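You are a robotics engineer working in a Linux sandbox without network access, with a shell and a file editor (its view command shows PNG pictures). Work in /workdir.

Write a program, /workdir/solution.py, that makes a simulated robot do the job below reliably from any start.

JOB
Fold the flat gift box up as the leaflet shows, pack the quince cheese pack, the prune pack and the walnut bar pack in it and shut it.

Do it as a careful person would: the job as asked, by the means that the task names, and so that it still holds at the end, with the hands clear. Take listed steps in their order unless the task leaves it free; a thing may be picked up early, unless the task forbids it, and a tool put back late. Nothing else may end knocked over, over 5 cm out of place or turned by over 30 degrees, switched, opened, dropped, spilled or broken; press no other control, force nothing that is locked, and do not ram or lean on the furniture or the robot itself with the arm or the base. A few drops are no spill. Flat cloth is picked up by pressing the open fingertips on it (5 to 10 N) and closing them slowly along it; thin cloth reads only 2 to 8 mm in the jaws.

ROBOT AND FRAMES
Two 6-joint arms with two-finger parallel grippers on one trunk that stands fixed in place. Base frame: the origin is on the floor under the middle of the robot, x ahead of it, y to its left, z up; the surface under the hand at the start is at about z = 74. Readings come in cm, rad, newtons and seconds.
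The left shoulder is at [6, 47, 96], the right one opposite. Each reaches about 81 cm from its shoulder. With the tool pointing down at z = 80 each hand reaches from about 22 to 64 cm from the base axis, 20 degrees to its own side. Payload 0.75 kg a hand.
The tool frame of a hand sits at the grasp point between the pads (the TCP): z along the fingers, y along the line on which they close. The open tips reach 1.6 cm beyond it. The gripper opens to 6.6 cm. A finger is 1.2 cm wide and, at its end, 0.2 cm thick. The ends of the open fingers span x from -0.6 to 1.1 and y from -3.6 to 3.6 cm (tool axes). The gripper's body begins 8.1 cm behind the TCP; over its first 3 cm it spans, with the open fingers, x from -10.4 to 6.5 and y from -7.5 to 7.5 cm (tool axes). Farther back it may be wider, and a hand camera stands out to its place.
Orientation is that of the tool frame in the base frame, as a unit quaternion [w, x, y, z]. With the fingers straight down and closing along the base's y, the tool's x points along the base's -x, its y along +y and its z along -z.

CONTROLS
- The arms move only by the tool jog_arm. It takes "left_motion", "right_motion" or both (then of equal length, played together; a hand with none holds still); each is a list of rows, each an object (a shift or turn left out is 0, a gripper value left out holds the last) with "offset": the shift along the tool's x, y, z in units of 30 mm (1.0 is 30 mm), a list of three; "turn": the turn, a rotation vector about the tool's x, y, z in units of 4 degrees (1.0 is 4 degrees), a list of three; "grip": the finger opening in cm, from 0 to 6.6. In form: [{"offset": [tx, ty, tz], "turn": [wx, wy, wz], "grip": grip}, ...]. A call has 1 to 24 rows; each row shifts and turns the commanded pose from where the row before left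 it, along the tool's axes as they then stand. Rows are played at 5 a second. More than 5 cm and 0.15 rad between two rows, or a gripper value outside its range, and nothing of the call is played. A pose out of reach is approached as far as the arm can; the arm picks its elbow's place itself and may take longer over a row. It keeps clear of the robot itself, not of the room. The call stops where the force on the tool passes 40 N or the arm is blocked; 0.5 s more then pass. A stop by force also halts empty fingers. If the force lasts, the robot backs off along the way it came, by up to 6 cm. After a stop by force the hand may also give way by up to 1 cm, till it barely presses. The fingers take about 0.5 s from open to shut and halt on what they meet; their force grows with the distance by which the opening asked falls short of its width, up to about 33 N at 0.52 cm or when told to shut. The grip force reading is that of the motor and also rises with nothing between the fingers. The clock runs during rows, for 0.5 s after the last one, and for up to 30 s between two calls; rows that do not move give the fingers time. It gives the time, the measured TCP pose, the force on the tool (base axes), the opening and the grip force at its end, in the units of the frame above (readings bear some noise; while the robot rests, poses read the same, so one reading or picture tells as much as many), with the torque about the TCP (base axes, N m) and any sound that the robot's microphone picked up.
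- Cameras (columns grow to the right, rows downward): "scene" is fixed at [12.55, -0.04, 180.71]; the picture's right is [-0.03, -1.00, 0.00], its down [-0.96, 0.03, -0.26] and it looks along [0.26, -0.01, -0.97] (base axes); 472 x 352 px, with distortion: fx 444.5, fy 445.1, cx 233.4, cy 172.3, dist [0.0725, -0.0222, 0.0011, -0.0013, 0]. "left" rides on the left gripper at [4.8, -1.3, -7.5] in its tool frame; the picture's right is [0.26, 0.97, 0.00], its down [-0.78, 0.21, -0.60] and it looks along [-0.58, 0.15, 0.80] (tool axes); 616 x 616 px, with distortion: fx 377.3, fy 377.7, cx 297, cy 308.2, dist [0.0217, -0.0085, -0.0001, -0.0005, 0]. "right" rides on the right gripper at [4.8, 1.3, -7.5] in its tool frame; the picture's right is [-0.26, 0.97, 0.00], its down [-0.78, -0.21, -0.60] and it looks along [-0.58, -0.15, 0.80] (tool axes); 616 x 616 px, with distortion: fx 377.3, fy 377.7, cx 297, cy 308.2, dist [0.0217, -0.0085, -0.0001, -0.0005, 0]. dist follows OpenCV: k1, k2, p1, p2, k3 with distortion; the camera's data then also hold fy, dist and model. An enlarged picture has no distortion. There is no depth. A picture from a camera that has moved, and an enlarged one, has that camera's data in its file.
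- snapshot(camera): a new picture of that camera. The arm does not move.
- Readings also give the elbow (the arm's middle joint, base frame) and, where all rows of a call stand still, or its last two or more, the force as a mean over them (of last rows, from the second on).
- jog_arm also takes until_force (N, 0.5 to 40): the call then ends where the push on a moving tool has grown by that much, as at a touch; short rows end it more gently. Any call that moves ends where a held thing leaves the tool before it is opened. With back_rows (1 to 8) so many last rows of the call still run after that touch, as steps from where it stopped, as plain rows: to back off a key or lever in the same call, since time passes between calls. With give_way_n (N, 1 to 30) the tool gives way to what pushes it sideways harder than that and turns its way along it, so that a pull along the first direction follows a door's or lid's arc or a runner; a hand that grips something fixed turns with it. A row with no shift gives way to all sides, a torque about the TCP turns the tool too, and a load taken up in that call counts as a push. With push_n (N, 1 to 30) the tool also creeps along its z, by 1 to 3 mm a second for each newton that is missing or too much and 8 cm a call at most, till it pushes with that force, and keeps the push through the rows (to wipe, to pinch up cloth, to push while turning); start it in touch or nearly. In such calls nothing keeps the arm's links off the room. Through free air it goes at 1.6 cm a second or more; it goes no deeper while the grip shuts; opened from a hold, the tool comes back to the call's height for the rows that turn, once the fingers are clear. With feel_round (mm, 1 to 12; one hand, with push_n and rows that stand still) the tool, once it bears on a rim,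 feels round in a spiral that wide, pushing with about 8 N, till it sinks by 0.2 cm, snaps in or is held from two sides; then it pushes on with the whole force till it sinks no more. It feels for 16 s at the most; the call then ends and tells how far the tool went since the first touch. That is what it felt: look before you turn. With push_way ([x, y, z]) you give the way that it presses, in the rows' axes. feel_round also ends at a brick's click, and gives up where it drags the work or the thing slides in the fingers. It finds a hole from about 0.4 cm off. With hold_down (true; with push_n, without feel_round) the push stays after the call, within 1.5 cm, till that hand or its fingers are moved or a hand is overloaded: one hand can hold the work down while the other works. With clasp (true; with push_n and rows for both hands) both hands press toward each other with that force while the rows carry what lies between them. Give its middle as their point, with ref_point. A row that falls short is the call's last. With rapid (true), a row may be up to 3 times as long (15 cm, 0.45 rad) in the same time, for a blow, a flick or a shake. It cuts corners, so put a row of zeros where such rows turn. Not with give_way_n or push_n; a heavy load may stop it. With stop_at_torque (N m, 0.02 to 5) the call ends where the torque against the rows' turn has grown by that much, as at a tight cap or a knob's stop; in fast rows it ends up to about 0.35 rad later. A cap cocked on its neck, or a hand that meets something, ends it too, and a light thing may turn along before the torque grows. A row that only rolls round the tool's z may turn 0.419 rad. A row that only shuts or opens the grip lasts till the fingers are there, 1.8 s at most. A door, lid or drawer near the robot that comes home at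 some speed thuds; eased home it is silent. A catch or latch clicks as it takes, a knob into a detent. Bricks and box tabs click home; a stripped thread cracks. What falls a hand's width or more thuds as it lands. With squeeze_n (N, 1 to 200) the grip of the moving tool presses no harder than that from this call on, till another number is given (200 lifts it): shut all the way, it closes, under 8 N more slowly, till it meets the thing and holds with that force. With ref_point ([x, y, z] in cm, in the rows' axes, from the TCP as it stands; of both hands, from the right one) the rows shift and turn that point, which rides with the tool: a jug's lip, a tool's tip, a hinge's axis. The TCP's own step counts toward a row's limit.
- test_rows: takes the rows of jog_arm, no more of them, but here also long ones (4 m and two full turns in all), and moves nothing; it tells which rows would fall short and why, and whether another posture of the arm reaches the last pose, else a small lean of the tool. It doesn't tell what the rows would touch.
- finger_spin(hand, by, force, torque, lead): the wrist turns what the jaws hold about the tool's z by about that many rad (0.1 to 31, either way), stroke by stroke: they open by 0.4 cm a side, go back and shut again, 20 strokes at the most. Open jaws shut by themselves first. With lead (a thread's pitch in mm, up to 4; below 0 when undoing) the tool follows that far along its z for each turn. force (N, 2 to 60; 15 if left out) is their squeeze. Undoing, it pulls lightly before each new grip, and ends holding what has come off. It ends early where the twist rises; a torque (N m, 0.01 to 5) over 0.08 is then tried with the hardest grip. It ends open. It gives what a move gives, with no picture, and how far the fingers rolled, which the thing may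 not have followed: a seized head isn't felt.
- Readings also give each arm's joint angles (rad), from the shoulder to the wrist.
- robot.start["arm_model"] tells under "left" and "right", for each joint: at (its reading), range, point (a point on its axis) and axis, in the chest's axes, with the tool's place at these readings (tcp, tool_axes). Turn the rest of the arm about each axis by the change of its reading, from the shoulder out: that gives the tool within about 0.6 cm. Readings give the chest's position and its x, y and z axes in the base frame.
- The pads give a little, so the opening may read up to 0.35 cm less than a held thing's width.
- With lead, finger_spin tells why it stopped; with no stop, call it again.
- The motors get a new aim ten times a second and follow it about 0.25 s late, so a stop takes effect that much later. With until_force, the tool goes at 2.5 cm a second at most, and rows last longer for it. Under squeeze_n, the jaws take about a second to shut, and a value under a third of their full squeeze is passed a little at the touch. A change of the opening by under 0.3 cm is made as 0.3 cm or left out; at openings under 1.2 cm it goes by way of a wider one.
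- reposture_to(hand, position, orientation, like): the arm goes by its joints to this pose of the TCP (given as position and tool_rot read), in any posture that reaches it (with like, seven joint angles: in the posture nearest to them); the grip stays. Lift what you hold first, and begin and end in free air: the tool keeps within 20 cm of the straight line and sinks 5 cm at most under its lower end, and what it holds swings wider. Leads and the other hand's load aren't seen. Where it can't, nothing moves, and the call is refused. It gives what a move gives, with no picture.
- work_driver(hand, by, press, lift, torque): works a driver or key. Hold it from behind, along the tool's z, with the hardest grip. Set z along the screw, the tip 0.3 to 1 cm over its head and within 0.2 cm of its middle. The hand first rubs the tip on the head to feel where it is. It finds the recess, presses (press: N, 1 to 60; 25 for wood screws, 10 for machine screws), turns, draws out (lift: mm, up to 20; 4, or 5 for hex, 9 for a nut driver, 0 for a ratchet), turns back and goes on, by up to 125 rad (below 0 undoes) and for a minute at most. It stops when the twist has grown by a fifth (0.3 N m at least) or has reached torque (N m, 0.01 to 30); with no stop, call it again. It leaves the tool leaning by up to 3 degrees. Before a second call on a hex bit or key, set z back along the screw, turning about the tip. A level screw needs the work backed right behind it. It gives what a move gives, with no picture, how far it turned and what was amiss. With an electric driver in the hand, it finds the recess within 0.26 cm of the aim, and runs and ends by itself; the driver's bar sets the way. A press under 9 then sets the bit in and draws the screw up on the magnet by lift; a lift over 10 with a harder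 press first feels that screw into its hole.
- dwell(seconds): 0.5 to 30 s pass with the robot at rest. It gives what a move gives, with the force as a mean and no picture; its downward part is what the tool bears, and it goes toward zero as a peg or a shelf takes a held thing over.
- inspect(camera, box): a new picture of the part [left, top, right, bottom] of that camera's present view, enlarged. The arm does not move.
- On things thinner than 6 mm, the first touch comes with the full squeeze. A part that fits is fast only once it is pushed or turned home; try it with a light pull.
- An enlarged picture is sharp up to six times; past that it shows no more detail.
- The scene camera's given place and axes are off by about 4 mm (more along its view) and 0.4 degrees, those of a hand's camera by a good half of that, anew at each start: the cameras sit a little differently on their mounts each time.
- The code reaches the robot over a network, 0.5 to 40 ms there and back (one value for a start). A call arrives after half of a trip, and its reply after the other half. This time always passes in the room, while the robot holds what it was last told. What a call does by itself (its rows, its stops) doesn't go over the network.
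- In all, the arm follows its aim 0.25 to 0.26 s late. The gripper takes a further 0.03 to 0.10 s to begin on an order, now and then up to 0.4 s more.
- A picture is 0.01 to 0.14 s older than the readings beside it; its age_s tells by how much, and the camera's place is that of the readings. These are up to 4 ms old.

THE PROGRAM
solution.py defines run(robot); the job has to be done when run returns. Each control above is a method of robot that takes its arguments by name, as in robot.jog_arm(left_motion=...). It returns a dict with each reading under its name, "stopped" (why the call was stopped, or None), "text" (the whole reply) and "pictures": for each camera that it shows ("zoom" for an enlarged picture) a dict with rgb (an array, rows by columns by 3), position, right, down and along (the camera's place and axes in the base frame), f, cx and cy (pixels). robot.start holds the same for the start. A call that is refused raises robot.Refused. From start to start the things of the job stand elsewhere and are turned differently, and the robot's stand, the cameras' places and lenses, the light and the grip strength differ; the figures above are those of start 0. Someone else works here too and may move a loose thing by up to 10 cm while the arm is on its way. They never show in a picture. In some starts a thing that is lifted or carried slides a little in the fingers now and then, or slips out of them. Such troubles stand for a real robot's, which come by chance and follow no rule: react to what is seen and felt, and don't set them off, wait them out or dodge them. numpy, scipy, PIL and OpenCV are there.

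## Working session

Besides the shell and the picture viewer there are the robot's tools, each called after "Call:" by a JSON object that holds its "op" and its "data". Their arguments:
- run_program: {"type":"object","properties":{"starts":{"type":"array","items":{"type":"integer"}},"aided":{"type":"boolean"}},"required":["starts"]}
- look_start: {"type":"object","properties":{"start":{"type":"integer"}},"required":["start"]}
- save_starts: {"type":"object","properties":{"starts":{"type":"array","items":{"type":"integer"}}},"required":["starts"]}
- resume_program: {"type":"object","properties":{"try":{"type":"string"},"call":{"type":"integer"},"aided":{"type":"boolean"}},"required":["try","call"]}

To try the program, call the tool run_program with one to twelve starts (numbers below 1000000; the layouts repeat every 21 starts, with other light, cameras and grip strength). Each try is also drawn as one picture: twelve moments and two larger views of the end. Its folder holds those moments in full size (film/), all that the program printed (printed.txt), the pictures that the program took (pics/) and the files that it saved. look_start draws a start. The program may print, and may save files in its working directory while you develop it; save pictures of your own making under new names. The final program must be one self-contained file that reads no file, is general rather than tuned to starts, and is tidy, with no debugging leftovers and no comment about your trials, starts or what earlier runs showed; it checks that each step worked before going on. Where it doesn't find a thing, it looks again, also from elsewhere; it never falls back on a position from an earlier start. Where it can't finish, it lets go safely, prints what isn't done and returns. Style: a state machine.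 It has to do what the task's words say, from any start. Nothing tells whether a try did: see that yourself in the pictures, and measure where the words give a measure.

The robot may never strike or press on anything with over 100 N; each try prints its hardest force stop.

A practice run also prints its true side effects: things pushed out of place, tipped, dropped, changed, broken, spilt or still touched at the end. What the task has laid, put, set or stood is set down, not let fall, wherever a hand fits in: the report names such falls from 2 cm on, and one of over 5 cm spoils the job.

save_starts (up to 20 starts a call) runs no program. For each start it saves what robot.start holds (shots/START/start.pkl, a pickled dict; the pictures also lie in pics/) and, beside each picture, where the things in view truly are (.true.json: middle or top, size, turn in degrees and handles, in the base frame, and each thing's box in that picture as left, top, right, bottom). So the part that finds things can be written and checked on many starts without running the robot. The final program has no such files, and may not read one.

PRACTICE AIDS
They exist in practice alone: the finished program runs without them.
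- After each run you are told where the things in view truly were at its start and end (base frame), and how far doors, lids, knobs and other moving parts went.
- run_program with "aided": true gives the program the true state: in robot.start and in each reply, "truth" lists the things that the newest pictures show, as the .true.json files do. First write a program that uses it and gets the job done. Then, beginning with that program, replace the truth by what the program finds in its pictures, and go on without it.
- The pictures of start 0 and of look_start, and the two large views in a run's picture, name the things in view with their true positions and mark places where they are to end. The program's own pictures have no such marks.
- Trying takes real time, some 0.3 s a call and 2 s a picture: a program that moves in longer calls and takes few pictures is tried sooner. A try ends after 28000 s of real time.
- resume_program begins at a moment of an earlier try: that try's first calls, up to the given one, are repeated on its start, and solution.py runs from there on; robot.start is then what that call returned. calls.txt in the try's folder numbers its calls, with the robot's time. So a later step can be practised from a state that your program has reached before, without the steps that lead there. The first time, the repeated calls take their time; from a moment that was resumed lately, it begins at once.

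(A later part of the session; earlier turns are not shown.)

```bash
cd /workdir/dev; cat job.py
```

```text
X, Y = np.array([1.0, 0, 0]), np.array([0, 1.0, 0])
FRONT_HOLDS = [(0, 3), (0, 1), (2, 3), (0, 5)]
CLEAR_Y, OPEN_TABLE = -23.0, np.array([38.0, -28.0, TABLE])


def leaning(toward, angle):
    """The direction of fingers whose hand leans toward a level direction."""
    c, s = polar(angle)
    return -c * UP - s * unit(toward)


class Job(Arms):
    def __init__(self, robot):
        super().__init__(robot)
        self.holding, self.packs, self.done, self.tries = {}, {}, set(), 0
        self.casts, self.whole = {cam: [] for cam in ('scene', *HANDS)}, None

    # ---- seeing

    def view(self, cam, region=None):
        if region is None:
            pic = self.call('snapshot', camera=cam)['pictures'][cam]
        else:
            pic = self.call('inspect', camera=cam, box=[int(v) for v in region])['pictures']['zoom']
        view = View(pic, cam) if cam == 'scene' else View(pic, cam, self.read_joints(cam), self.read(cam))
        arms = [self.balls(h)[:FINGERS] if h == cam else silhouette(h, self.posture(h), self.opening(h)) for h in HANDS]
        view.screens = np.vstack(arms) + [0, 0, 0, 0.2]
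        self.est.admit(view)
        if len(self.casts[cam]) < 3:
            self.casts[cam] += colour_casts(view, TABLE)
        view.balance(np.median(self.casts[cam] or [0.0]))
        view.screens = np.vstack([view.screens] + [pack.balls() for pack in self.packs.values()])
        return view

    def overhead(self, points):
        """An enlarged scene picture of these points."""
        whole = self.est.admit(self.whole)
        u = whole.project(np.array(points, float))
        size = np.array([whole.w, whole.h])
        half = size * np.clip(np.max((np.ptp(u, axis=0) + 24) / size), 0.17, 1) / 2
        middle = np.clip((u.min(0) + u.max(0)) / 2, half, size - half)
        return self.view('scene', np.r_[middle - half, middle + half])

    def look(self, views, **seek):
        """Updates the estimate from these views; the folds in seek are sought between two angles."""
        views = [self.view(w) if isinstance(w, str) else w for w in views]
        best = None
        for slack, reaches in ((0.08, (20, 12, 8, 5, 4, 3)), (0.7, (60, 40, 25, 15, 8, 5, 3))):
            est = copy.deepcopy(self.est)
            est.loosen(slack, 2 * slack)
            x = est.fit(views, reaches, skip=[k for name in seek for k in BELOW[name]])[0] if seek else est.x
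            for name, angle in est.scan(views, x, seek).items():
                est.expect(4, **{name: angle})
                x[est.index(name)] = angle
            est.x, est.C, share, good = est.fit(views, (8, 5, 4, 3) if seek else reaches, x)
            if best is None or good > 1.2 * best[1] + 5:
                best = share, good, est
            if share > 0.6:
                break
        share, good, est = best
        if share > 0.25:
            self.est = est
        self.seen('+'.join(w.cam[0] for w in views) + ('*' if slack > .5 else ''), share, good)
        return share

    def confirm(self, h, **seek):
        """Looks from a hand before it touches the box; a plan is void once the box has gone elsewhere."""
        before = self.est.box().p
        share = self.look([h], **seek)
        if share < 0.3:
            share = self.look([self.overhead(self.corners())])
        if share < 0.3 or np.linalg.norm(self.est.box().p - before) > 2.5:
            raise Setback('the box is not where it was')

    def angle(self, name):
        return self.est.x[self.est.index(name)]

    # ---- aims in the box's frame

    def place(self, point, z, y, grip, at=(0, 0, TIP), force=(0, 0, 0)):
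        """The aim that puts the tool's point `at` on a point of the box's frame, whose heights count from the table."""
        box = self.est.box()
        R = box.R @ tool(z, y)
        return Aim(box.p - UP * CARD / 2 + box.R @ np.array(point, float) - R @ np.array(at, float), R, grip, box.R @ np.array(force, float), at)

    def against(self, name, angles, point, z, y, grip, finger=0, depth=1.2, push=0.0, clear=0.0):
        """The aim at which a finger (0: both) touches a panel's outer face, reaching past a point of its edge."""
        Rp, tp = panel_frames(dict(self.est.box().ang, **angles))[name]
        R, at = tool(z, y), np.array([0, finger * grip / 2, TIP])
        tip = Rp @ [*point, 0] + tp + depth * R[:, 2]
        pts = (tip + (finger_edges(grip, (finger,) if finger else (1, -1)) - at) @ R.T - tp) @ Rp
        over = pts[inside(PANELS[name][3], pts[:, 0], pts[:, 1]), 2]
        tip = tip - Rp[:, 2] * ((over.max() if len(over) else 0) + CARD / 2 + clear)
        return self.place(tip + UP * CARD / 2, z, y, grip, at, Rp[:, 2] * push)

    def toward_shoulder(self, h, point):
        box = self.est.box()
        return unit(((MIRROR[h] @ SHOULDER - box.p) @ box.R - np.array([point[0], point[1], 0])) * [1, 1, 0])

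    def presses(self, h, spots, leans=(25, 35, 15, 45)):
        """Aims for pressing on the base with both fingertips, the handier ones first."""
        for lean in leans:
            for swing in (0, 30, -30, 60, -60):
                for spot in spots:
                    toward = rot(UP, swing) @ self.toward_shoulder(h, spot)
                    grip = 2.5 if abs(spot[1]) < 9 and self.angle('near_be') > 45 else 5.0
                    yield self.place([*spot, CARD + 0.6 * polar(lean)[1]], leaning(toward, lean), np.cross(toward, UP), grip)

    def rank(self, h, options, way, spots, enough, folds, moves):
        """For each move of the box: the room of the first option whose way has enough, that option, and a press for the other hand."""
        box, presses = self.est.box().bent(folds), {}
        best, picks = np.full(len(moves[0]), -9.0), [(None, None)] * len(moves[0])
        for option in options:
            room, balls = swept(h, way(*option), self.room, box, moves)
            room = np.minimum(room, enough)
            if spots is not None and (room > best).any():
                where = tuple(spots(*option))
                presses[where] = presses.get(where) or list(self.beside(OTHER[h], where, box, moves))
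                choices = ((np.minimum(own, gap(balls, filled) - 0.3), press) for own, filled, press in presses[where])
            else:
                choices = [(room, None)]
            for left, press in choices:
                both = np.minimum(room, left)
                for i in np.flatnonzero(both > best):
                    best[i], picks[i] = both[i], (option, press)
                if (best >= room).all():
                    break
            if (best >= enough).all():
                break
        return best, picks

    def choose(self, h, options, way, spots=None, enough=1.0, least=-1.0, folds=()):
        best, picks = self.rank(h, options, way, spots, enough, folds, STAY)
        return (best[0], *picks[0]) if best[0] > least else (best[0], None, None)

    def handiest(self, h, options, way):
        option = self.choose(h, options, way)[1]
        if option is None:
            raise Setback('the box is out of reach')
        return option

    def beside(self, g, spots, box, moves):
        for press in self.presses(g, spots):
            own, filled = swept(g, [press, press.moved(UP * 6)], self.room, box, moves)
            shanks = np.delete(filled[:FINGERS], [0, FINGERS // 2], 0)
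            yield np.minimum(own, box_gap(shanks, box) + 0.3), filled, press

    def corners(self):
        Rs, ts = self.est.box().frames()
        return np.array([t + R @ [*c, 0] for R, t, panel in zip(Rs, ts, PANELS.values()) for c in panel[3]])

    def standing(self, moves, footing):
        """How well the box stands after each move; at its point `footing`, a fingertip must not come down on the table's edge."""
        room = self.room.box_gap(moved_by(moves, self.corners()))
        if footing is not None:
            room = np.minimum(room, np.abs(moved_by(moves, [self.est.box().point('base', *footing)])[:, 0, 0] - self.room.near_edge) - 0.4)
        return room

    def best_place(self, wish, h, options, way, spots, footing, folds):
        """The place for the box that leaves the hands most room and is near the wish, and that room."""
        here, places = self.est.x[PLACE].copy(), np.vstack([[*wish, 0], self.room.places()])
        turns = np.array([Rz(yaw) for yaw in places[:, 2]])
        moves = turns, places * [1, 1, 0] - turns @ [*wish, 0]
        self.est.x[PLACE] = places[0]
        rooms = np.minimum(self.rank(h, options, way, spots, 1.8, folds, moves)[0], self.standing(moves, footing))
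        self.est.x[PLACE] = here
        best = 1 + np.argmax((rooms - 0.05 * np.linalg.norm((places - places[0]) * [1, 0.7, 15], axis=1))[1:])
        return places[best], rooms[best]

    def arrange(self, wish, h, options, way, spots=None, footing=None, folds=()):
        """Chooses an option and a press; where the hands have too little room, first slides the box to a better place."""
        best = None
        for attempt in range(5):
            room, option, press = self.choose(h, options, way, spots, 1.3, folds=folds)
            room = min(room, self.standing(STAY, footing)[0], self.est.box().p[1] - self.room.least_y + 2.5)
            log('   choose', h, round(room, 1), option, '' if press is None else f1(np.r_[(press.p + press.R[:, 2] * TIP - self.est.box().p) @ self.est.box().R, press.R[:, 2] @ self.est.box().R]))
            if room < 0.9 and best is None:
                best = self.best_place(wish, h, options, way, spots, footing, folds)
                log('   place', f1(best[0], 2), round(best[1], 1))
            if room >= 0.9 or room > max(-0.3, min(0.9, best[1] - 0.4) - 0.2 * attempt):
                return option, press
            if best[1] < -0.3:
                break
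            (self.carry_box if 'front' in self.done else self.drag)(*best[0])
        raise Setback('the hands have no room')

    def bear(self, h, press, force):
        """Lowers a hand onto its aim until it presses about this hard, going by how the force's reading grows."""
        self.go({h: [press.moved(UP * 1.2)]}, step=2)
        idle, sent = self.last[h + '_force'][2], (force - 5) / 2
        for _ in range(4):
            self.go({h: [press.moved(0, force=-sent * UP)]})
            lack = force + idle - self.last[h + '_force'][2]
            self.show(f'bear {force} sent {sent:.0f} idle {idle:.0f}', h)
            if lack < 2:
                break
            sent += min(lack / 2 + 1, 5)
        self.holding[h] = self.aim[h]
        if self.miss(h)[2] > 1.1:
            raise Setback('the pressing fingers did not get down')

    def hold(self, h, press, force):
        before = self.est.box().p
        self.travel(h, press.moved(UP * 6))
        self.confirm(h)
        self.bear(h, press.moved(self.est.box().p - before), force)

    def wipe(self, ways, force):
        """Leads pressing hands along their ways, pulling as hard as the friction of what they slide demands."""
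        pulls = {h: 0.7 * force * (way[-1].p - way[0].p) / max(1.5, np.linalg.norm(way[-1].p - way[0].p)) for h, way in ways.items()}
        self.play({h: [a.moved(0, force=a.force + pulls[h] * min(1, i / 4)) for i, a in enumerate(way)] for h, way in ways.items()})
        self.show('wiped', 'both')
        self.play({h: [self.aim[h].moved(-self.miss(h) * [1, 1, 0], force=self.aim[h].force)] for h in ways})
        self.aim.update({h: way[-1] for h, way in ways.items()})
        self.show('dragged', 'both')

    def let_go(self, h):
        if self.holding.pop(h, None) is None:
            return
        a = self.aim[h]
        if a.grip == 0:
            self.go({h: [a.moved(0, 4.0)] * 2 + [self.backed(a.moved(0, 4.0), 6.5)]}, step=2)
        else:
            self.go({h: [a.moved(0, force=np.maximum(a.force, 0) * UP), a.moved(UP * 6)]}, step=2)

    def withdraw(self):
        """Takes both hands out of the scene camera's view, the working one first."""
        for h in sorted(HANDS, key=lambda h: h in self.holding):
            self.let_go(h)
            if np.linalg.norm(self.aim[h].p - self.home(h).p) > 1:
                self.travel(h, self.home(h))

    def survey(self, **seek):
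        self.withdraw()
        before = copy.deepcopy(self.est)
        share = self.look([self.overhead(self.corners())], **seek)
        if share < 0.5:
            first, self.est = self.est, before
            self.find(range(-40, 41, 2))
            if self.look([self.overhead(self.corners())], **seek) < share:
                self.est = first

    def find(self, turns):
        self.whole = self.view('scene')
        place, score = find_box(self.whole, self.est.box(), turns)
        log('   find', f1(place, 2), round(float(score), 2))
        if score < 0.25:
            raise Setback('the box is not in sight')
        for i, sd in enumerate((1.5, 1.5, 0.04)):
            self.est.reset(i, place[i], sd)

    def braced(self, h, force):
        """The holding aim of the other hand, set against a push of this one."""
        a = self.holding[OTHER[h]]
        return a.moved(0, force=a.force - 0.45 * force * [1, 1, 0])

    # ---- folding

    def edge_aim(self, edge, lean, flip, tilt, angle, push=0.0, lift=0.0, out=0.0, high=0.0):
        """The outer fingertip on a flat panel's edge as it swings up, pushing toward its crease."""
        crease, outward, length, along = edge
        c, s = polar(angle)
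        radial, tangent = c * outward + s * UP, c * UP - s * outward
        z = -UP - outward * tand(tilt) - along * tand(lean)
        point = crease + (length + out) * radial + UP * (0.05 + 0.6 * polar(abs(lean))[1] * 0.5 + high)
        return self.place(point, z, flip * outward, 6.6, (0, flip * 3.3, TIP), lift * tangent - push * radial)

    def prise_way(self, edge, lean, flip, top, tilt=8):
        def aim(*args, **kw):
            return self.edge_aim(edge, lean, flip, tilt, *args, **kw)
        return [aim(0, out=0.8, high=6), aim(0, out=1.0), aim(top), aim(top - 10, out=1.5)]

    def touch_down(self, h, aim):
        """Sets a fingertip on the table outside a flat panel's edge; gives how much higher than thought the table is there."""
        self.travel(h, aim(0, out=0.9, high=6))
        self.confirm(h)
        self.go({h: [aim(0, out=0.9, high=1.5)]})
        self.est.loosen(0.1, 0.3)
        self.look([h])
        self.go({h: [aim(0, out=0.7, high=0.5), aim(0, lift=-5.5, out=0.7)]})
        self.show('down', h)
        return self.miss(h)[2]

    def prise(self, h, edge, lean, flip, top, tilt=8, lift=3.5):
        """Lifts a flat panel by the friction of a fingertip that pushes on its edge."""
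        def aim(*args, high=0.0, **kw):
            return self.edge_aim(edge, lean, flip, tilt, *args, high=high + level, **kw)
        def lead(aims):
            self.play({h: aims, g: [self.braced(h, a.force) for a in aims]})
        g, level, push = OTHER[h], 0.0, 12 + min(self.tries, 2)
        level = self.touch_down(h, aim)
        lead([aim(0, 0, -3, out=0.7), aim(0, 0, -3, out=0.2), aim(0, 3, -3), aim(0, 5, -3)])
< truncated lines 293-741 >
...locate(self, name, h='right'):
        """Finds a pack in the scene picture, with both hands out of the way, or else from a hand."""
        self.withdraw()
        self.packs.pop(name, None)
        self.whole = self.view('scene')
        pack, _ = self.sight(name, self.whole)
        if pack is not None and self.sight(name, self.overhead(pack.corners(3)), pack, 4)[1] > 0.7:
            return self.packs[name]
        for spot in ([] if pack is None else [pack.p[:2]]) + [self.est.box().p[:2], (36, -34), (50, -24), (34, -16)]:
            above = self.vantage(h, spot)
            if above is not None:
                self.travel(h, above)
                if self.sight(name, self.view(h))[1] > 0.7:
                    return self.packs[name]
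        raise Setback(f'the {name} pack is not in sight')

    def vantage(self, h, spot):
        """An aim from which the hand's camera looks down on a spot of the table."""
        outward = unit((np.r_[spot, 0] - MIRROR[h] @ SHOULDER) * [1, 1, 0])
        aims = [Aim(np.r_[spot, 94] - outward * d, tool(leaning(-outward, lean), np.cross(UP, outward)), 6.6) for d, lean in ((6, 0), (12, 15), (20, 30))]
        _, option, _ = self.choose(h, [(a,) for a in aims], lambda a: [a], least=0.5)
        return option and option[0]

    def grasp(self, pack, style, grip, lift=0.0):
        """The aim astride a pack: the hand may lean along it and roll a little about it."""
        lean, roll, flip = style
        along = Rz(pack.yaw) @ X
        R = rot(along, roll) @ tool(leaning(along, lean), flip * np.cross(UP, along))
        middle = pack.p + UP * (pack.size[2] - 0.9 + 0.4 * abs(polar(lean)[1]) + 2.4 * abs(polar(roll)[1]) + lift)
        return Aim(middle - R[:, 2] * 0.8, R, grip)

    def transfer(self, pack, goal, style, turns):
        """The aims that carry a pack to its goal, no higher than other packs and the box demand."""
        box, aims, (lean, roll, flip) = self.est.box(), [], style
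        turn = (goal.yaw - pack.yaw + math.pi / 2) % math.pi - math.pi / 2 + turns * math.pi
        for t in np.linspace(0, 1, 2 + int(max(np.linalg.norm(goal.p - pack.p) / 2, abs(turn) / 0.13))):
            there = Pack(pack.name, *(pack.p + t * (goal.p - pack.p))[:2], pack.yaw + t * turn, TABLE, pack.size)
            free = np.linalg.norm(np.maximum(np.abs((there.p - box.p) @ box.R)[:2] - 9.3, 0)) - 5
            lift = np.clip(9.5 - free, 3.6, 7.6) if self.angle('far') > 45 else 3.6
            aims.append(self.grasp(there, (lean, roll * (1 - t), flip), 0.0, lift))
        return aims, Pack(pack.name, *goal.p[:2], pack.yaw + turn, goal.p[2], pack.size)

    def astride(self, pack, style, lift=0.0):
        return self.grasp(pack, style, min(6.6, pack.size[1] + (2.0 if pack.p[2] == TABLE else 1.3)), lift)

    def approach(self, name, style, wary, h='right'):
        """Brings the open hand down over a pack; False if the pack is seen to lie elsewhere by now."""
        known = self.packs[name]
        hover = self.astride(known, style, 9)
        self.travel(h, hover.moved(hover.R[:, 0] * 2))
        pack, share = self.sight(name, self.view(h), known)
        if share <= 0.7:
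            self.locate(name)
        if share <= 0.7 or np.linalg.norm(pack.p - known.p) > 2.5:
            return False
        pack.yaw = known.yaw + (pack.yaw - known.yaw + math.pi / 2) % math.pi - math.pi / 2
        self.go({h: [self.astride(pack, style, 3)]})
        self.settle(h, 0.25)
        close, _ = self.sight(name, self.view(h), pack)
        self.packs[name] = pack
        if wary and (close is None or np.linalg.norm(close.p - pack.p) > 1.0):
            self.go({h: [self.astride(pack, style, 9)]})
            self.locate(name)
            return False
        return True

    def pick(self, name, style, h='right'):
        pack = self.packs[name]
        self.go({h: [self.astride(pack, style)]}, step=1.5)
        self.play({h: [self.grasp(pack, style, 0.0)] * 6}, squeeze_n=15)
        self.show('grasp', h)
        if abs(self.opening(h) - pack.size[1] + 0.1) > 0.45 + abs(style[1]) / 50:
            raise Setback(f'the {name} pack is not between the fingers')
        self.carrying = True
        return self.packs.pop(name)

    def handling(self, pack, goal, h='right'):
        """The style of grasp, and the half turns, with which a pack can be carried to a goal; None if there is none."""
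        def way(style, turns):
            aims, end = self.transfer(pack, goal, style, turns)
            ends = [aims[-1], self.grasp(end, (style[0], 0, style[2]), 6.0)]
            return [self.grasp(pack, style, 6.6, 9), self.grasp(pack, style, 6.6)] + aims[::3] + ends
        styles = sorted(itertools.product(range(-36, 37, 12), range(-16, 17, 8), (1, -1)), key=lambda s: abs(s[0]) + 2.6 * abs(s[1]))
        room, option, _ = self.choose(h, list(itertools.product(styles, (0, 1, -1))), way, enough=1.2, least=-0.3)
        log('   pack', pack.name, room, option)
        return option

    def rake(self, name):
        """Slides a pack that no grasp reaches toward the open table, under pressing fingertips."""
        pack, box = self.packs[name], self.est.box()
        others = [other for other in self.packs.values() if other is not pack]
        def free(shift):
            there = Pack(name, *(pack.p + shift)[:2], pack.yaw, TABLE, pack.size)
            return (self.room.on_table(there.p[None] - 2 * X) and box_gap(there.balls(), box) > min(0.3, box_gap(pack.balls(), box) - 0.2)
                    and not any(other.covers(there.corners(), 0.3).any() for other in others))
        def press(lean, heading, flip):
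            toward = np.array([*polar(heading), 0])
            R = tool(leaning(toward, lean), flip * np.cross(toward, UP))
            return Aim(pack.p + UP * (pack.size[2] + 0.6 * polar(lean)[1]) - R[:, 2] * TIP, R, 2.0)
        shifts = sorted((d * np.array([*polar(a), 0]) for a in range(0, 360, 30) for d in (5, 9)), key=lambda s: np.linalg.norm(pack.p + s - OPEN_TABLE))
        for shift, h in itertools.product([s for s in shifts if free(s) and free(s / 2)][:6], ('right', 'left')):
            options = list(itertools.product((15, 30, 45), range(0, 360, 30), (1, -1)))
            _, option, _ = self.choose(h, options, lambda *o: [press(*o).moved(UP * 6), press(*o), press(*o).moved(shift)], least=0.3)
            if option is not None:
                log('   rake', h, f1(shift), option)
                self.travel(h, press(*option).moved(UP * 6))
                self.bear(h, press(*option), 5)
                self.wipe({h: [self.aim[h].moved(shift * t, force=self.aim[h].force) for t in np.linspace(0, 1, 13)]}, 5)
                return
        raise Setback(f'the {name} pack is out of reach')

    def move_pack(self, name, goal_of, h='right'):
        for attempt in range(6):
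            option = self.handling(self.packs[name], goal_of())
            if option is None:
                self.rake(name)
                self.locate(name)
            elif self.approach(name, option[0], wary=attempt < 3):
                break
        else:
            raise Setback(f'the {name} pack is out of reach')
        aims, goal = self.transfer(self.pick(name, option[0]), goal_of(), *option)
        style = option[0][0], 0, option[0][2]
        self.go({h: aims}, turn=8)
        if goal.p[2] > TABLE:
            self.packs[name] = Pack(name, *goal.p[:2], goal.yaw, TABLE + 7.6)
            self.look([h])
            aims, goal = self.transfer(goal, goal_of(), style, 0)
        self.go({h: [aims[-1], self.grasp(goal, style, 0.0, 3)]})
        self.settle(h, 0.25)
        self.go({h: [self.grasp(goal, style, 0.0, 0.5), self.grasp(goal, style, 0.0).moved(0, force=-2 * UP)]}, step=1)
        self.show('down', h)
        self.carrying, self.packs[name] = False, goal
        loose = self.grasp(goal, style, goal.size[1] + 0.9)
        self.play({h: [loose] * 3}, squeeze_n=200)
        self.go({h: [loose.moved(UP * 5), self.grasp(goal, style, 6.6, 9)]})
        del self.packs[name]
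        if self.sight(name, self.view(h), goal)[1] <= 0.7:
            self.locate(name)

    def berth(self, name):
        x, y, turn = {'quince': (3.3, 3.5, 90), 'prune': (-3.4, 2.9, 90), 'walnut': (2.8, -4.0, 0)}[name]
        box = self.est.box()
        return Pack(name, *(box.p + box.R @ [x, y, 0])[:2], box.yaw + math.radians(turn), TABLE + CARD)

    def parking(self, name):
        """The nearest free place for a pack that is clear of where the box is folded."""
        pack = self.packs[name]
        others = [other for other in self.packs.values() if other is not pack]
        spots = [Pack(name, x, y, yaw, TABLE, pack.size) for x in range(29, 55) for y in range(-46, -26) for yaw in (pack.yaw, 0.0, math.pi / 2)]
        spots.sort(key=lambda spot: np.linalg.norm(spot.p - pack.p) + 2 * (spot.yaw != pack.yaw))
        for gap_to_others, spot in itertools.product((1.5, 0.3), spots):
            if (spot.corners()[:, 1].max() < CLEAR_Y - 1.5 and self.room.on_table(spot.corners(1)) and self.room.leaflet_gap(spot.balls()) > 6
                    and not any(spot.crowds(other, gap_to_others) for other in others)):
                return spot
        raise Setback('there is no free place on the table')

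    def packed(self, name):
        """Whether a pack lies flat inside the box's walls."""
        pack, box = self.packs[name], self.est.box()
        return pack.size[2] < 3 and (np.abs((pack.corners() - box.p) @ box.R)[:, :2] < [8.1, 8.6]).all()

    # ---- shutting

    def tuck(self, flip, lid, flap, force=0.0):
        """One fingertip on the flap and the other on the lid, astride the crease between them."""
        frames = panel_frames({'back': 89, 'lid': lid, 'flap': flap})
        (Rl, _), (Rf, tf) = frames['lid'], frames['flap']
        z, y = np.array([0, polar(55)[0], -polar(55)[1]]), np.array([0, polar(55)[1], polar(55)[0]])
        reach = (3.0 * y @ -Rl[:, 2] + CARD / 2 * (Rf[:, 2] @ Rl[:, 2] - 1)) / (Rf[:, 1] @ Rl[:, 2])
        point = Rf @ [0, 31.3 + reach, -CARD / 2] + tf + 3.0 * y + UP * CARD / 2
        a = self.place(point, z, flip * y, 3.0, (0, flip * 1.5, TIP), force * z)
        a.folds = {'back': 89, 'lid': lid, 'flap': flap}
        return a

    def lid_press(self, flip, lid, pitch, grip, force=0.0):
        """The rear fingertip on the lid, near its front edge."""
        Rl, tl = panel_frames({'back': 89, 'lid': lid})['lid']
        z, y = np.array([0, polar(pitch)[0], -polar(pitch)[1]]), np.array([0, polar(pitch)[1], polar(pitch)[0]])
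        return self.place(Rl @ [0, 28.9, -CARD / 2] + tl + UP * CARD / 2, z, flip * y, grip, (0, flip * grip / 2, TIP), -force * UP)

    def block(self, flip, push=0.0, clear=0.0):
        """Both fingertips behind the back wall."""
        return self.against('back', {'back': 90}, (0, 13.0), leaning(Y, 30), flip * X, 6.6, 0, 0.0, push, clear)

    def lower_lid(self):
        def aim(flip, back, lid, **kw):
            a = self.against('lid', {'back': back, 'lid': lid}, (0, np.interp(lid, [38, 68], [27, 23.5])), leaning(Y, np.interp(back + lid, [50, 158], [50, 25])), flip * X, 4.0, 0, 0.0, **kw)
            a.folds = {'back': back, 'lid': lid}
            return a
        def rest():
            return self.angle('back'), self.angle('lid')
        (flip,), _ = self.arrange((37, -3), 'left', [(1,), (-1,)], lambda f: [aim(f, *rest(), clear=5), aim(f, *rest()), aim(f, 90, 38), aim(f, 90, 68)])
        self.travel('left', aim(flip, *rest(), clear=5))
        self.confirm('left')
        self.settle('left', 0.3)
        self.go({'left': [aim(flip, *np.array(rest()) * (1 - t) + t * np.array([90, 30]), push=0.5) for t in np.linspace(0, 1, 14)]}, turn=7)
        self.show('upright', 'left')
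        self.go({'left': [aim(flip, 90, a, push=1.0) for a in np.linspace(30, 68, 16)]})
        self.settle('left', 0.3)
        self.show('lower', 'left')
        self.est.loosen(0.5, 1.5)
        self.est.expect(3, back=88, lid=68)

    def tuck_flap(self):
        flip, = self.handiest('right', [(1,), (-1,)], lambda f: [self.tuck(f, 68, 66), self.tuck(f, 84, 95), self.lid_press(f, 91, 85, 5.0)])
        self.travel('right', self.backed(self.tuck(flip, self.angle('lid'), self.angle('flap')), 6))
        self.look(['right'])
        lid, flap = self.angle('lid'), self.angle('flap')
        self.go({'right': [self.backed(self.tuck(flip, lid, flap), 0.3)]}, step=1.5)
        self.settle('right')
        self.show('astride', 'both')
        side = 1 if self.aim['left'].R[:, 1] @ self.est.box().R[:, 0] > 0 else -1
        self.go({'left': [self.aim['left'].moved(UP * 2), self.block(side, clear=2).moved(UP * 5), self.block(side, clear=1.2)]})
        self.settle('left')
        self.go({'left': [self.block(side, clear=-0.3)]})
        self.show('behind', 'both')
        steps = np.linspace(0, 1, 10)
        for deeper in (0, 0.5, 1.0):
            def tuck(*args):
                a = self.tuck(flip, *args)
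                return a.moved(self.est.box().R @ Y * deeper, force=a.force)
            self.go({'right': [tuck(lid + (71 - lid) * t, flap + (104 - flap) * t, 2 * t) for t in steps]})
            self.settle('right')
            self.show('tucked', 'both')
            self.go({'right': [tuck(71 + 8 * t, 104 - 2 * t, 2) for t in steps[::2]] + [tuck(79 + 5 * t, 102 - 8 * t, 2) for t in steps[::2]]})
            self.show('lowered', 'both')
            if self.miss('right')[2] < 1.0:
                break
            lid, flap = 73, 94
        self.play({'right': [self.lid_press(flip, 84 + 2 * t, 55 + 30 * t, 3.0 + 0.4 * round(5 * t), 2) for t in steps]})
        self.show('pivoted', 'both')
        self.go({'right': [self.lid_press(flip, 91, 85, 5.0, 6)]}, step=0.5)
        self.show('pressed', 'both')
        self.dwell(10)
        self.go({'right': [self.lid_press(flip, 90, 85, 5.0), self.lid_press(flip, 90, 85, 5.0).moved(UP * 6)],
                 'left': [self.block(side, clear=1.5), self.block(side, clear=2.0).moved(UP * 6)]})
        self.show('off', 'both')
        self.est.loosen(0.3, 1)
        self.est.expect(2, back=88, lid=91, flap=88, far_wing=92, near_wing=92, far=89, near=89, far_be=89, near_be=89)
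        self.survey()

    def flush(self, h='right'):
        """Whether the box keeps within the outline of a shut one, seen from above and from its side."""
        views = [self.overhead(Pack('box', *self.est.x[PLACE], TABLE, SHUT_SIZE).corners(5))]
        aims = [self.place([-d, -4, 16], -UP, Y, 6.6) for d in (11, 8, 5)]
        _, option, _ = self.choose(h, [(a,) for a in aims], lambda a: [a], least=0.5)
        if option is not None:
            self.travel(h, *option)
            views.append(self.view(h))
            self.withdraw()
        self.look(views)
        strays = [stray_card(self.est.admit(view), self.est.box(), self.room.open_top()) for view in views]
        log('   stray', strays)
        return max(strays) < 10
```

```bash
cd /workdir/dev; sed -n 292,530p job.py
```

```text
        lead([aim(0, 0, -3, out=0.7), aim(0, 0, -3, out=0.2), aim(0, 3, -3), aim(0, 5, -3)])
        lead([aim(0, 8, -3), aim(0, push, -2)])
        self.show('in', 'both')
        lead([aim(a, np.interp(a, [20, 45], [push, 8]), lift * min(1, a / 22)) for a in top * np.linspace(0, 1, 24) ** 1.5])
        self.show('up', h)
        lag = -self.miss(h) @ self.est.box().R @ (polar(top)[0] * UP - polar(top)[1] * edge[1])
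        if lag > 0.9:
            lead(self.between(self.aim[h], [aim(top, 8, lift + min(4, 2.5 * lag))], step=0.5) * 2)
            self.show('more', h)
        self.holding[g] = self.holding[g].moved(0, force=0.6 * self.holding[g].force)
        self.go({h: [aim(top, out=0.3), aim(top - 10, out=1.5)], g: [self.holding[g]]})
        self.est.loosen(0.4, 1.5)

    def side_push(self, name, place, lean, flip, angle, **kw):
        """The outer finger on a side or a wing, to push it over inward."""
        s, crease, edge = -PANELS[name][2][1], PANELS[name][1][0], max(PANELS[name][3], key=lambda c: abs(c[0]))[0]
        depth = min(1.2 + max(0, angle - 90) / 65, abs(edge - crease) * polar(min(angle, 90))[1] - 0.3)
        z = -UP - s * X * tand(10) - Y * tand(lean)
        return self.against(name, {name: angle, 'back': 0, 'lid': 0}, (edge, place), z, flip * s * X, np.interp(angle, [25, 70], [6.6, 3.6]), flip,
                            max(depth, 0.3), **kw)

    def lay_over(self, h, name, option, start, top, force, tolerance):
        """Pushes a side or a wing far over and holds it there, so that it springs back no farther than upright."""
        def push(angle, **kw):
            return self.side_push(name, *option, angle, **kw)
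        outward = self.est.box().R @ X * -PANELS[name][2][1]
        self.go({h: [push(start).moved(outward * 1.3 + UP * 3), push(start).moved(outward * 1.0)]})
        self.settle(h, 0.25)
        self.show('beside', h)
        self.go({h: [push(start)] + [push(b, push=min(2.5, (b - start) / 10)) for b in np.linspace(start, 134, 20)]})
        for _ in range(4):
            self.go({h: [push(top, push=force)]}, step=0.5)
            self.show('over', h)
            short = self.miss(h)[2]
            if short < tolerance or force > 16:
                break
            force += min(4, 1 + 5 * (short - tolerance))
        self.dwell(10)
        self.show('held', h)
        self.go({h: [push(b) for b in np.linspace(top, 80, 10)] + [push(80).moved(UP * 5)]})
        self.est.loosen(0.3, 1)
        self.est.expect(8, **{name: 0.59 * top})

    def fold_side(self, name, h='left'):
        s, prised, start, top = 1 if name == 'far' else -1, 60, 17, 150
        def edge(place):
            return np.array([s * 8.65, place, 0]), s * X, 5.07, Y
        def way(place, lean, flip):
            pushes = [self.side_push(name, place, lean, flip, a) for a in (start, 90, top)]
            return self.prise_way(edge(place), lean, flip, prised) + [pushes[0].moved(self.est.box().R @ X * s)] + pushes[1:]
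        options = [(place, lean, flip) for lean in (4, 10, 0, -6) for place in (0, 3, -3, 6, -6) for flip in (-s, s)]
        option, press = self.arrange((35 if s > 0 else 40, 4), h, options, way, lambda place, *_: [(-s * d, place + e) for e in (0, -2) for d in (2, 4)], (s * 14.4, 0))
        self.hold(OTHER[h], press, 22 if self.angle(name) < 30 else 13)
        if self.angle(name) < 30:
            self.prise(h, edge(option[0]), *option[1:], prised)
            self.est.expect(8, **{name: 25})
            self.look([h])
        else:
            self.travel(h, self.side_push(name, *option, start).moved(self.est.box().R @ X * s * 1.3 + UP * 8))
            self.confirm(h)
        self.lay_over(h, name, option, start, top, 6.0 + self.tries, 0.5)
        self.est.expect(8, **{name + '_fe': -9, name + '_be': -9})
        self.survey(**{name: (0, 105)})

    def pinch(self, name, angles, point, inward, flip, grip):
        """The aim whose fingertips lie on both faces of a panel at this point of the blank, pointing along `inward`."""
        Rp, tp = panel_frames(dict(self.est.box().ang, **angles))[name]
        aim = self.place(Rp @ [*point, 0][:3] + tp + UP * CARD / 2, Rp @ [*inward, 0], flip * Rp[:, 2], grip)
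        aim.folds = angles
        return aim

    @staticmethod
    def backed(a, distance):
        return a.moved(-a.R[:, 2] * distance)

    def shut(self, h, a):
        self.play({h: [a.moved(0, 0.0)] * 3})
        if not 0.03 < self.opening(h) < 0.6:
            raise Setback('the card is not between the fingers')

    def fold_ear(self, name):
        """Turns an ear far in by a pinch, so that it springs back to a right angle; a back ear must end clear of the back wall."""
        side, h, top = PANELS[name][0], *(('right', 150) if name.endswith('fe') else ('left', 157))
        s, e, a = (1 if side == 'far' else -1), SIDE[h], self.angle(name)
        def aim(flip, angle, grip=0.0, lean=90):
            return self.pinch(name, {name: angle, side: lean}, (s * 11.7, e * 13.1), (-s, 0), flip, grip)
        def astride(flip):
            upright, leant = aim(flip, a, 4.0), aim(flip, a, 4.0, self.angle(side))
            return upright.moved(leant.p - upright.p)
        def way(flip):
            return [astride(flip)] + [aim(flip, b) for b in np.linspace(a, top, 6)]
        def spots(_):
            return [(0, 19), (0, 23), (-3, 19)] if h == 'right' else [(0, -14), (0, -17), (-3, -14)]
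        (flip,), press = self.arrange((34 if s > 0 else 38, 4), h, [(1,), (-1,)], way, None if 'front' in self.done else spots)
        if press is None:
            self.clamp(lambda grasp: [grasp])
        else:
            self.hold(OTHER[h], press, 9)
        self.travel(h, self.backed(astride(flip), 4))
        self.confirm(h, **{name: (a - 36, a + 36)} if self.tries else {})
        a, rest = self.angle(name), 0.595 * top
        self.go({h: [self.backed(astride(flip), 4), astride(flip)]}, step=1.5)
        self.settle(h, 0.3)
        self.shut(h, self.aim[h])
        self.show('shut', h)
        self.go({h: [aim(flip, b) for b in np.linspace(a, top, 22)]}, turn=7)
        self.show('ear', h)
        if np.linalg.norm(self.miss(h)) > 1.5:
            raise Setback('the ear has not turned in')
        self.dwell(9)
        self.go({h: [aim(flip, b) for b in np.linspace(top, rest + 2, 9)]}, turn=7)
        loose = aim(flip, rest, 2.0)
        self.go({h: [loose, loose, self.backed(loose, 4)]})
        self.est.loosen(0.5, 1.5)
        self.est.expect(3, **{side: 88, name: rest - 1})
        self.survey()

    def top_pinch(self, flip, front, top, grip=0.0):
        return self.pinch('top', {'front': front, 'top': top}, (0, -14.36), (0, 1), flip, grip)

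    def raise_front(self, h='right'):
        edge = np.array([0, -14.93, 0]), -Y, 4.79, X
        def held(flip, front, grip=0.0):
            return self.pinch('inner', {'front': front, 'top': 0, 'inner': 55 * (1 - front / 92)}, (0, -17.9), (0, 1), flip, grip)
        def way(flip):
            later = [self.backed(self.top_pinch(-flip, 47, 12, 3.5), 7), self.top_pinch(-flip, 20, 100)]
            return self.prise_way(edge, 0, flip, 64, 25) + [held(-flip, a) for a in (0, 45, 92)] + later
        (flip,), press = self.arrange((35, 4), h, [(1,), (-1,)], way, lambda _: FRONT_HOLDS)
        self.hold(OTHER[h], press, 21)
        self.est.expect(3, front=0, top=0, inner=0)
        self.prise(h, edge, 0, flip, 64, 25)
        self.est.expect(6, inner=24)
        self.look([h])
        shut, frame = held(-flip, 0), self.est.box().R
        under = shut.moved(-shut.R[:, 1] * flip * 1.35, 3.0)
        def low(y, z, force=0.0):
            return self.place([0, y, z], shut.R[:, 2] @ frame, shut.R[:, 1] @ frame, 3.0, (0, flip * 1.5, TIP), -force * UP)
        self.go({h: [low(-21.2, 2.0), low(-20.8, 0.3, 1), low(-19.0, 0.4), under]}, step=1)
        self.show('under', h)
        self.play({h: [shut.moved(-shut.R[:, 1] * flip * (g / 2 - 0.15), g) for g in (2.2, 1.3)]})
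        self.shut(h, shut)
        self.show('shut', h)
        self.go({h: [held(-flip, a) for a in np.linspace(0, 92, 20)]})
        self.show('front up', h)
        self.dwell(5)
        self.go({h: [held(-flip, a) for a in np.linspace(92, 60, 5)] + [held(-flip, 60, 3.0)] * 2 + [self.backed(held(-flip, 60, 3.0), 4)]})
        self.est.loosen(0.3, 1)
        self.est.expect(3, front=47, top=4, inner=17)
        self.survey(front=(0, 90))

    def crease_top(self, h='right'):
        """Bends the crease at the front wall's top, with the pads over the narrow strip beyond it."""
        held = self.top_pinch
        def astride(flip):
            return held(flip, self.angle('front'), self.angle('top') + self.angle('inner') / 2, 3.5)
        def way(flip):
            return [self.backed(astride(flip), 7), astride(flip), held(flip, 35, 50), held(flip, 20, 100)]
        (flip,), press = self.arrange((35, 4), h, [(1,), (-1,)], way, lambda _: FRONT_HOLDS)
        self.hold(OTHER[h], press, 12)
        self.travel(h, self.backed(astride(flip), 7))
        self.confirm(h)
        self.go({h: [self.backed(astride(flip), 3)]})
        self.look([h])
        self.go({h: [astride(flip)]}, step=1)
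        self.settle(h)
        a = self.angle('front')
        self.shut(h, astride(flip))
        self.show('shut', h)
        self.go({h: [held(flip, np.interp(b, [0, 100], [a, 20]), b) for b in np.linspace(10, 50, 8)]})
        self.show('top', h)
        self.go({h: [held(flip, np.interp(b, [0, 100], [a, 20]), b) for b in np.linspace(50, 100, 8)]})
        self.show('top', h)
        self.dwell(5)
        loose = held(flip, 40, 65, 3.5)
        self.go({h: [held(flip, 40, 65), loose, loose, self.backed(loose, 7)]})
        self.est.loosen(0.3, 1)
        self.est.expect(5, front=38, top=48, inner=19)
        self.look([h])

    def roll_front(self, h='right'):
        """Rolls the inner wall over with one finger while the other keeps the front wall upright, then squeezes the two and draws it down."""
        top, inner = self.angle('top'), self.angle('inner')
        def on(flip, angles, tilt, push=0.0, clear=0.0):
            Rp, tp = panel_frames(dict(zip(('front', 'top', 'inner'), angles)))['inner']
            point = Rp @ [0, -18.4, -0.3 - clear] + tp + UP * CARD / 2
            grip = (point[1] + 9.5) / polar(tilt)[0] if angles[0] == 90 else 6.0
            return self.place(point, -UP + Y * tand(tilt), flip * Y, grip, (0, flip * grip / 2, TIP), push * Rp[:, 2])
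        def start(flip, clear):
            return on(flip, (self.angle('front'), top, inner), 35, clear=clear)
        def squeeze(flip, grip, height=0.6, out=0.0):
            return self.place([0, grip / 2 - 9.31 - out, height], -UP, flip * Y, grip)
        def rolling(flip):
            return [on(flip, (72, top + 5, inner + 4), 35, 1), on(flip, (90, top + 8, inner + 6), 35, 1.5),
                    on(flip, (90, 78, max(35, inner + 6)), 25, 3), on(flip, (90, 88, max(55, inner + 6)), 3, 3)]
        def way(flip):
            return [start(flip, 2.2)] + rolling(flip) + [squeeze(flip, 1.0)]
        (flip,), press = self.arrange((35, 4), h, [(1,), (-1,)], way, lambda _: FRONT_HOLDS)
        if OTHER[h] not in self.holding:
            self.hold(OTHER[h], press, 12)
        if self.angle('front') < 78:
            self.travel(h, start(flip, 2.2).moved(UP * 3))
            if self.tries:
                self.confirm(h)
            self.go({h: [start(flip, 2.2)]})
            self.settle(h, 0.3)
            self.go({h: [start(flip, 0)] + rolling(flip)[:2]}, step=0.6, turn=3)
            self.show('upright', h)
            self.go({h: rolling(flip)[2:]}, step=0.6, turn=3)
            self.show('bend', h)
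            if self.miss(h)[2] > 2:
                raise Setback('the inner wall has caught on the ears')
        else:
            self.travel(h, squeeze(flip, 4.4, 8, 1.0))
            self.confirm(h)
            self.go({h: [squeeze(flip, 4.4, 1.5, 1.0)]}, step=1)
        self.go({h: [squeeze(flip, 3.4)]}, step=0.6)
        self.show('low', h)
        self.play({h: [squeeze(flip, g, z) for g, z in ((2.8, 0.7), (2.2, 1.1), (1.7, 1.7), (1.3, 2.3)) for _ in range(2)]})
        self.est.expect(4, front=52, top=45, inner=62)
        clicks = self.clicks
        for gently in (8, 11, 6, 14, 9):
            self.play({h: [squeeze(flip, 1.0, 2.3).moved(0, 0.0)] * 4}, squeeze_n=200)
            self.show(f'squeeze {self.fine()}', h)
            if not 0.5 < self.opening(h) < 1.3:
                raise Setback('the inner wall has not rolled in')
            down = [(2.3, 0)] * 3 + [(2.0, 0.5), (1.7, 1), (1.4, 1.2), (1.1, 1.2), (0.9, 1.2), (0.9, 1.2)]
            self.play({h: [squeeze(flip, 1.0, z).moved(0, 0.0, -f * min(gently, 10) * UP) for z, f in down]}, squeeze_n=gently)
            self.show(f'pushed {gently} {self.fine()} {self.last[h + "_grasp_force"]}', h)
            if self.clicks > clicks:
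                self.est.expect(2, front=90, far=89, near=89, far_fe=90, near_fe=90, top=80, inner=100)
                break
            self.play({h: [squeeze(flip, 1.0, z).moved(0, 1.5) for z in (0.9, 0.9, 1.6, 2.3)]})
        self.go({h: [squeeze(flip, 1.0, 0.9).moved(0, 3.0)] * 2 + [squeeze(flip, 1.0, 7.5).moved(0, 3.0)]}, squeeze_n=200)
        self.show(f'rolled {self.fine()}', h)
        self.est.loosen(0.3, 1)
        if self.clicks == clicks:
            raise Setback('the tabs have not clicked')

    def seat_tabs(self, h='right'):
```

```bash
cd /workdir/dev; sed -n 530,742p job.py
```

```text
    def seat_tabs(self, h='right'):
        """Presses on the double wall's top, over both tabs."""
        def aim(flip, lean, height, force=0.0):
            return self.place([0, -8.45, height], leaning(-Y, lean), flip * X, 6.6, force=-force * UP)
        flip, lean = self.handiest(h, [(f, a) for a in (0, 5) for f in (1, -1)], lambda f, a: [aim(f, a, 5.4)])
        self.travel(h, aim(flip, lean, 8.5))
        self.look([h])
        self.go({h: [aim(flip, lean, 6.2)]})
        self.settle(h)
        self.go({h: [aim(flip, lean, 5.5, 4)]})
        self.go({h: [aim(flip, lean, 5.5, 10)]})
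        self.dwell(2)
        self.show('seat ' + self.fine(), h)
        self.go({h: [aim(flip, lean, 5.6), aim(flip, lean, 9)]})
        self.est.expect(2, top=84, inner=96)

    def clamp(self, carry, h='right'):
        """Takes the box by its double wall; gives the aims that `carry` makes of the grasp."""
        def grasp(slant, flip):
            c, n = polar(slant)
            return self.pinch('front', {}, (0, -10.8, 0.33), (n, c), flip, 4.5)
        if h in self.holding and self.holding[h].grip == 0:
            return carry(self.holding[h])
        self.let_go(h)
        option = self.handiest(h, [(a, f) for a in (10, 25, 0, -15) for f in (1, -1)], lambda *o: [grasp(*o)] + carry(grasp(*o))[3::4])
        self.travel(h, self.backed(grasp(*option), 6.5))
        self.confirm(h)
        self.go({h: [grasp(*option)]}, step=1.5)
        self.settle(h)
        self.play({h: [grasp(*option).moved(0, 0.0, -2 * UP)] * 3})
        self.show('clamp', h)
        self.holding[h] = self.aim[h]
        if not 0.5 < self.opening(h) < 1.3:
            raise Setback('the double wall is not between the fingers')
        return carry(self.aim[h])

    def tipped(self, a, tilts):
        """The aims of a hand that holds the box and tips it about its front edge."""
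        box, aims = self.est.box(), []
        pivot = box.p + box.R @ [0, -9.31, -CARD / 2]
        for tilt in tilts:
            turn = rot(box.R @ X, tilt)
            aims.append(Aim(pivot + turn @ (a.p - pivot), turn @ a.R, a.grip, a.force))
            aims[-1].folds = {'tilt': tilt}
        return aims

    def slid(self, a, place, n=21):
        """The aims of a hand that takes the box along to a place."""
        box, aims = self.est.box(), []
        for t in np.linspace(0, 1, n):
            turn = Rz((place[2] - box.yaw) * t)
            aims.append(Aim(box.p + turn @ (a.p - box.p) + t * np.array([*(place[:2] - box.p[:2]), 0]), turn @ a.R, a.grip, a.force))
            aims[-1].folds = None
        return aims

    def carry_box(self, *place):
        self.withdraw()
        self.go({'right': self.clamp(lambda a: self.slid(a, place))})
        self.holding['right'] = self.aim['right']
        self.est.x[PLACE] = place
        self.est.loosen(0.7, 2)
        self.survey()

    def guide(self, name, point, slants, stages, rest, h='left', tilt=0):
        """Pinches a part of the lid and leads it through stages of the folds' angles, holds it at the last, and lets it go at rest."""
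        def aim(slant, flip, angles, grip=0.0):
            c, n = polar(slant)
            return self.pinch(name, angles, (point[0], point[1] + angles.get('pull', 0)), (n, -c), flip, grip)
        def path(slant, flip, marks, n):
            ends = list(itertools.accumulate([{**self.est.box().ang, 'tilt': tilt, 'pull': 0}] + marks, lambda a, b: {**a, **b}))
            return [aim(slant, flip, {k: a[k] + (b[k] - a[k]) * t for k in a}) for a, b in zip(ends, ends[1:]) for t in np.linspace(0, 1, n + 1)[1:]]
        def way(slant, flip):
            return [self.backed(aim(slant, flip, {'tilt': tilt}, 5.0), 6)] + path(slant, flip, stages + [rest], 3)
        (slant, flip), _ = self.arrange((37, -3), h, [(a, f) for a in slants for f in (1, -1)], way)
        g = OTHER[h]
        if tilt or g not in self.holding:
            tipping = self.clamp(lambda a: self.tipped(a, np.linspace(0, tilt, 13)))
        if tilt:
            self.play({g: tipping})
            self.est.tilt = tilt
            self.est.expect(3, back=self.angle('back'))
            self.show('tipped', g)
        self.travel(h, self.backed(aim(slant, flip, {}, 5.5), 6))
        self.confirm(h)
        self.go({h: [aim(slant, flip, {}, 5.5)]}, step=1.5)
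        self.shut(h, self.aim[h])
        self.show('shut', h)
        aims = path(slant, flip, stages + [rest], 12)
        if tilt:
            self.play({h: aims[:12], g: tipping[-2::-1]})
            self.est.tilt, aims = 0.0, aims[12:]
            self.show('level', 'both')
        self.go({h: aims[:-12]}, turn=7)
        self.show(name, h)
        self.dwell(6)
        loose = aims[-1].moved(0, 4.0)
        self.go({h: aims[-12:] + [loose, loose, self.backed(loose, 7)]}, turn=7)
        self.est.loosen(0.3, 1)
        self.est.expect(5, **{name: rest.get(name, self.angle(name)) for name in HINGES if name in ('back', 'lid', *rest)})

    def raise_back(self):
        stages = [{'tilt': 0, 'back': max(33, self.angle('back') + 20)}, {'back': 90, 'lid': 5, 'pull': 0.5 + 0.4 * self.tries}]
        self.guide('flap', (0, 33.3), (15, 0, 30), stages, {'back': 36, 'lid': -1, 'pull': 0}, tilt=20)
        self.survey(back=(3, 51), lid=(-6, 30))

    def fold_wing(self, name, top=115):
        s = 1 if name == 'far_wing' else -1
        self.guide(name, (s * 11.0, 27.2), (-20 * s, -35 * s, -10 * s), [{name: top}], {name: 0.58 * top})
        self.survey(**{name: (0, 90)})

    def crease_wing(self, name, h='left'):
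        """Lays a wing over onto the lid, which the other hand holds down."""
        outward, top = self.est.box().R @ X * -PANELS[name][2][1], 156 + 3 * self.tries
        def way(*o):
            aims = [self.side_push(name, *o, a) for a in (60, 90, top)]
            for a in aims:
                a.folds = {'back': 0, 'lid': 0}
            return [aims[0].moved(outward * 1.2 + UP * 5)] + aims
        options = [(place, lean, flip) for lean in (15, 25, 5) for place in (24, 26, 22) for flip in (1, -1)]
        option, press = self.arrange((37, -4), h, options, way, lambda *_: [(0, 16), (0, 15), (-2, 15), (2, 15)], folds={'back': 0, 'lid': 0})
        self.hold(OTHER[h], press, 13)
        back = self.angle('back')
        self.est.expect(2, back=0, lid=0)
        self.travel(h, way(*option)[0])
        self.confirm(h)
        self.lay_over(h, name, option, min(self.angle(name), 80), top, 3.5, 0.1)
        self.est.expect(4, back=back)
        self.survey(**{name: (50, 110)})

    def fold_flap(self, top=120):
        self.guide('flap', (0, 33.3), (15, 30, 0), [{'back': 20, 'flap': 60}, {'back': 10, 'flap': top}], {'back': 20, 'flap': 0.58 * top})
        self.survey(flap=(0, 90))

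    def drag(self, x, y, yaw):
        """Slides the box under pressing fingertips to another place; it takes both hands to turn it."""
        box = self.est.box()
        def carried(a, t):
            turn = Rz((yaw - box.yaw) * t)
            p = box.p + turn @ (a.p - box.p) + t * np.array([x - box.p[0], y - box.p[1], 0])
            return Aim(p, turn @ a.R, a.grip, a.force)
        def press_for(h, spots):
            best = 0.0, None
            for press in self.presses(h, spots, (15, 25, 35, 45)):
                (room,), filled = swept(h, [press], self.room, box)
                shanks = np.delete(filled[:FINGERS], [0, FINGERS // 2], 0)
                room = min(room, box_gap(shanks, box) + 0.3, *swept(h, [carried(press, t) for t in (0, 0.5, 1)], self.room)[0])
                best = max(best, (room, press), key=lambda b: b[0])
                if best[0] >= 1:
                    break
            return best[1]
        lid_flat, front_flat = abs(self.angle('back')) + abs(self.angle('lid')) < 8, self.angle('front') < 8
        presses = {'right': press_for('right', [(0, -14), (-3, -14)] if front_flat else [(0, -2), (-3, -2)]), 'left': press_for('left', [(0, 22), (-3, 22)]) if lid_flat else None}
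        if None in presses.values():
            yaw = box.yaw
            presses = next(({h: a} for h in HANDS if (a := press_for(h, [(0, 0), (-3, 3 * SIDE[h])]))), None)
            if presses is None:
                raise Setback('neither hand can slide the box')
        for h, press in presses.items():
            self.hold(h, press, 7)
        self.wipe({h: [carried(self.aim[h], t) for t in np.linspace(0, 1, 21)] for h in presses}, 7)
        self.est.x[PLACE] = x, y, yaw
        self.est.loosen(1, 3)
        self.survey()

    def stand_lid(self, h='left', tilt=12):
        """Pushes the lid up from behind, so that it comes to rest nearly upright."""
        def aim(swing, flip, back, lid, tipped=0, **kw):
            pitch = np.interp(back + lid, [20, 128], [28, 55])
            z = rot(UP, swing) @ [0, -polar(pitch)[0], -polar(pitch)[1]]
            folds = {'back': back, 'lid': lid, 'tilt': tipped}
            a = self.against('lid', folds, (0, 29.6), z, flip * np.cross(z, UP), 0.0, 0, 0.0, **kw)
            a.folds = folds
            return a
        def start(*o):
            return aim(*o, self.angle('back'), self.angle('lid'), tilt, clear=1.5)
        def way(*o):
            return [start(*o).moved(self.est.box().R @ [0, 5, 1]), start(*o), aim(*o, 55, 0), aim(*o, 90, 38)]
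        option, _ = self.arrange((37, -3), h, [(a, f) for a in (0, 15, 30) for f in (-1, 1)], way)
        tipping = self.clamp(lambda a: self.tipped(a, np.linspace(0, tilt, 6)))
        self.play({OTHER[h]: tipping})
        self.est.tilt = tilt
        self.travel(h, way(*option)[0])
        self.go({h: [start(*option), aim(*option, self.angle('back'), 0, tilt)]})
        self.show('under', h)
        self.play({OTHER[h]: tipping[::-1]})
        self.est.tilt = 0.0
        rise = [aim(*option, a, 0, push=0.5) for a in np.linspace(self.angle('back') + 2 * tilt, 90, 14)]
        self.go({h: rise + [aim(*option, 90, a, push=0.7) for a in np.linspace(0, 38, 7)]}, turn=7)
        self.show('stood', h)
        self.dwell(8)
        self.go({h: [aim(*option, 90 - 48 * t, 38 - 22 * t) for t in np.linspace(0, 1, 10)] + [aim(*option, 42, 16, clear=5)]}, turn=7)
        self.est.expect(4, back=42, lid=16)
        self.survey(back=(0, 70))

    # ---- packing

    def floor(self, place):
        box = self.est.box()
        within = place is not None and (np.abs((np.r_[place, 0] - box.p) @ box.R)[:2] < 8.6).all()
        return TABLE + CARD * within

    def sight(self, name, view, near=None, within=13.0):
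        def allowed(P):
            close = True if near is None else np.linalg.norm(P[:, :2] - near.p[:2], axis=1) < within + 4
            return (P[:, 0] > self.room.near_edge - 2) & (P[:, 0] < 68) & (np.abs(P[:, 1]) < 60) & close
        pack, share = find_pack(view, name, self.floor, allowed)
        self.seen_pack(name, view, pack, share)
        if share > 0.7:
            self.packs[name] = pack
        return pack, share

    def locate(self, name, h='right'):
        """Finds a pack in the scene picture, with both hands out of the way, or else from a hand."""
```

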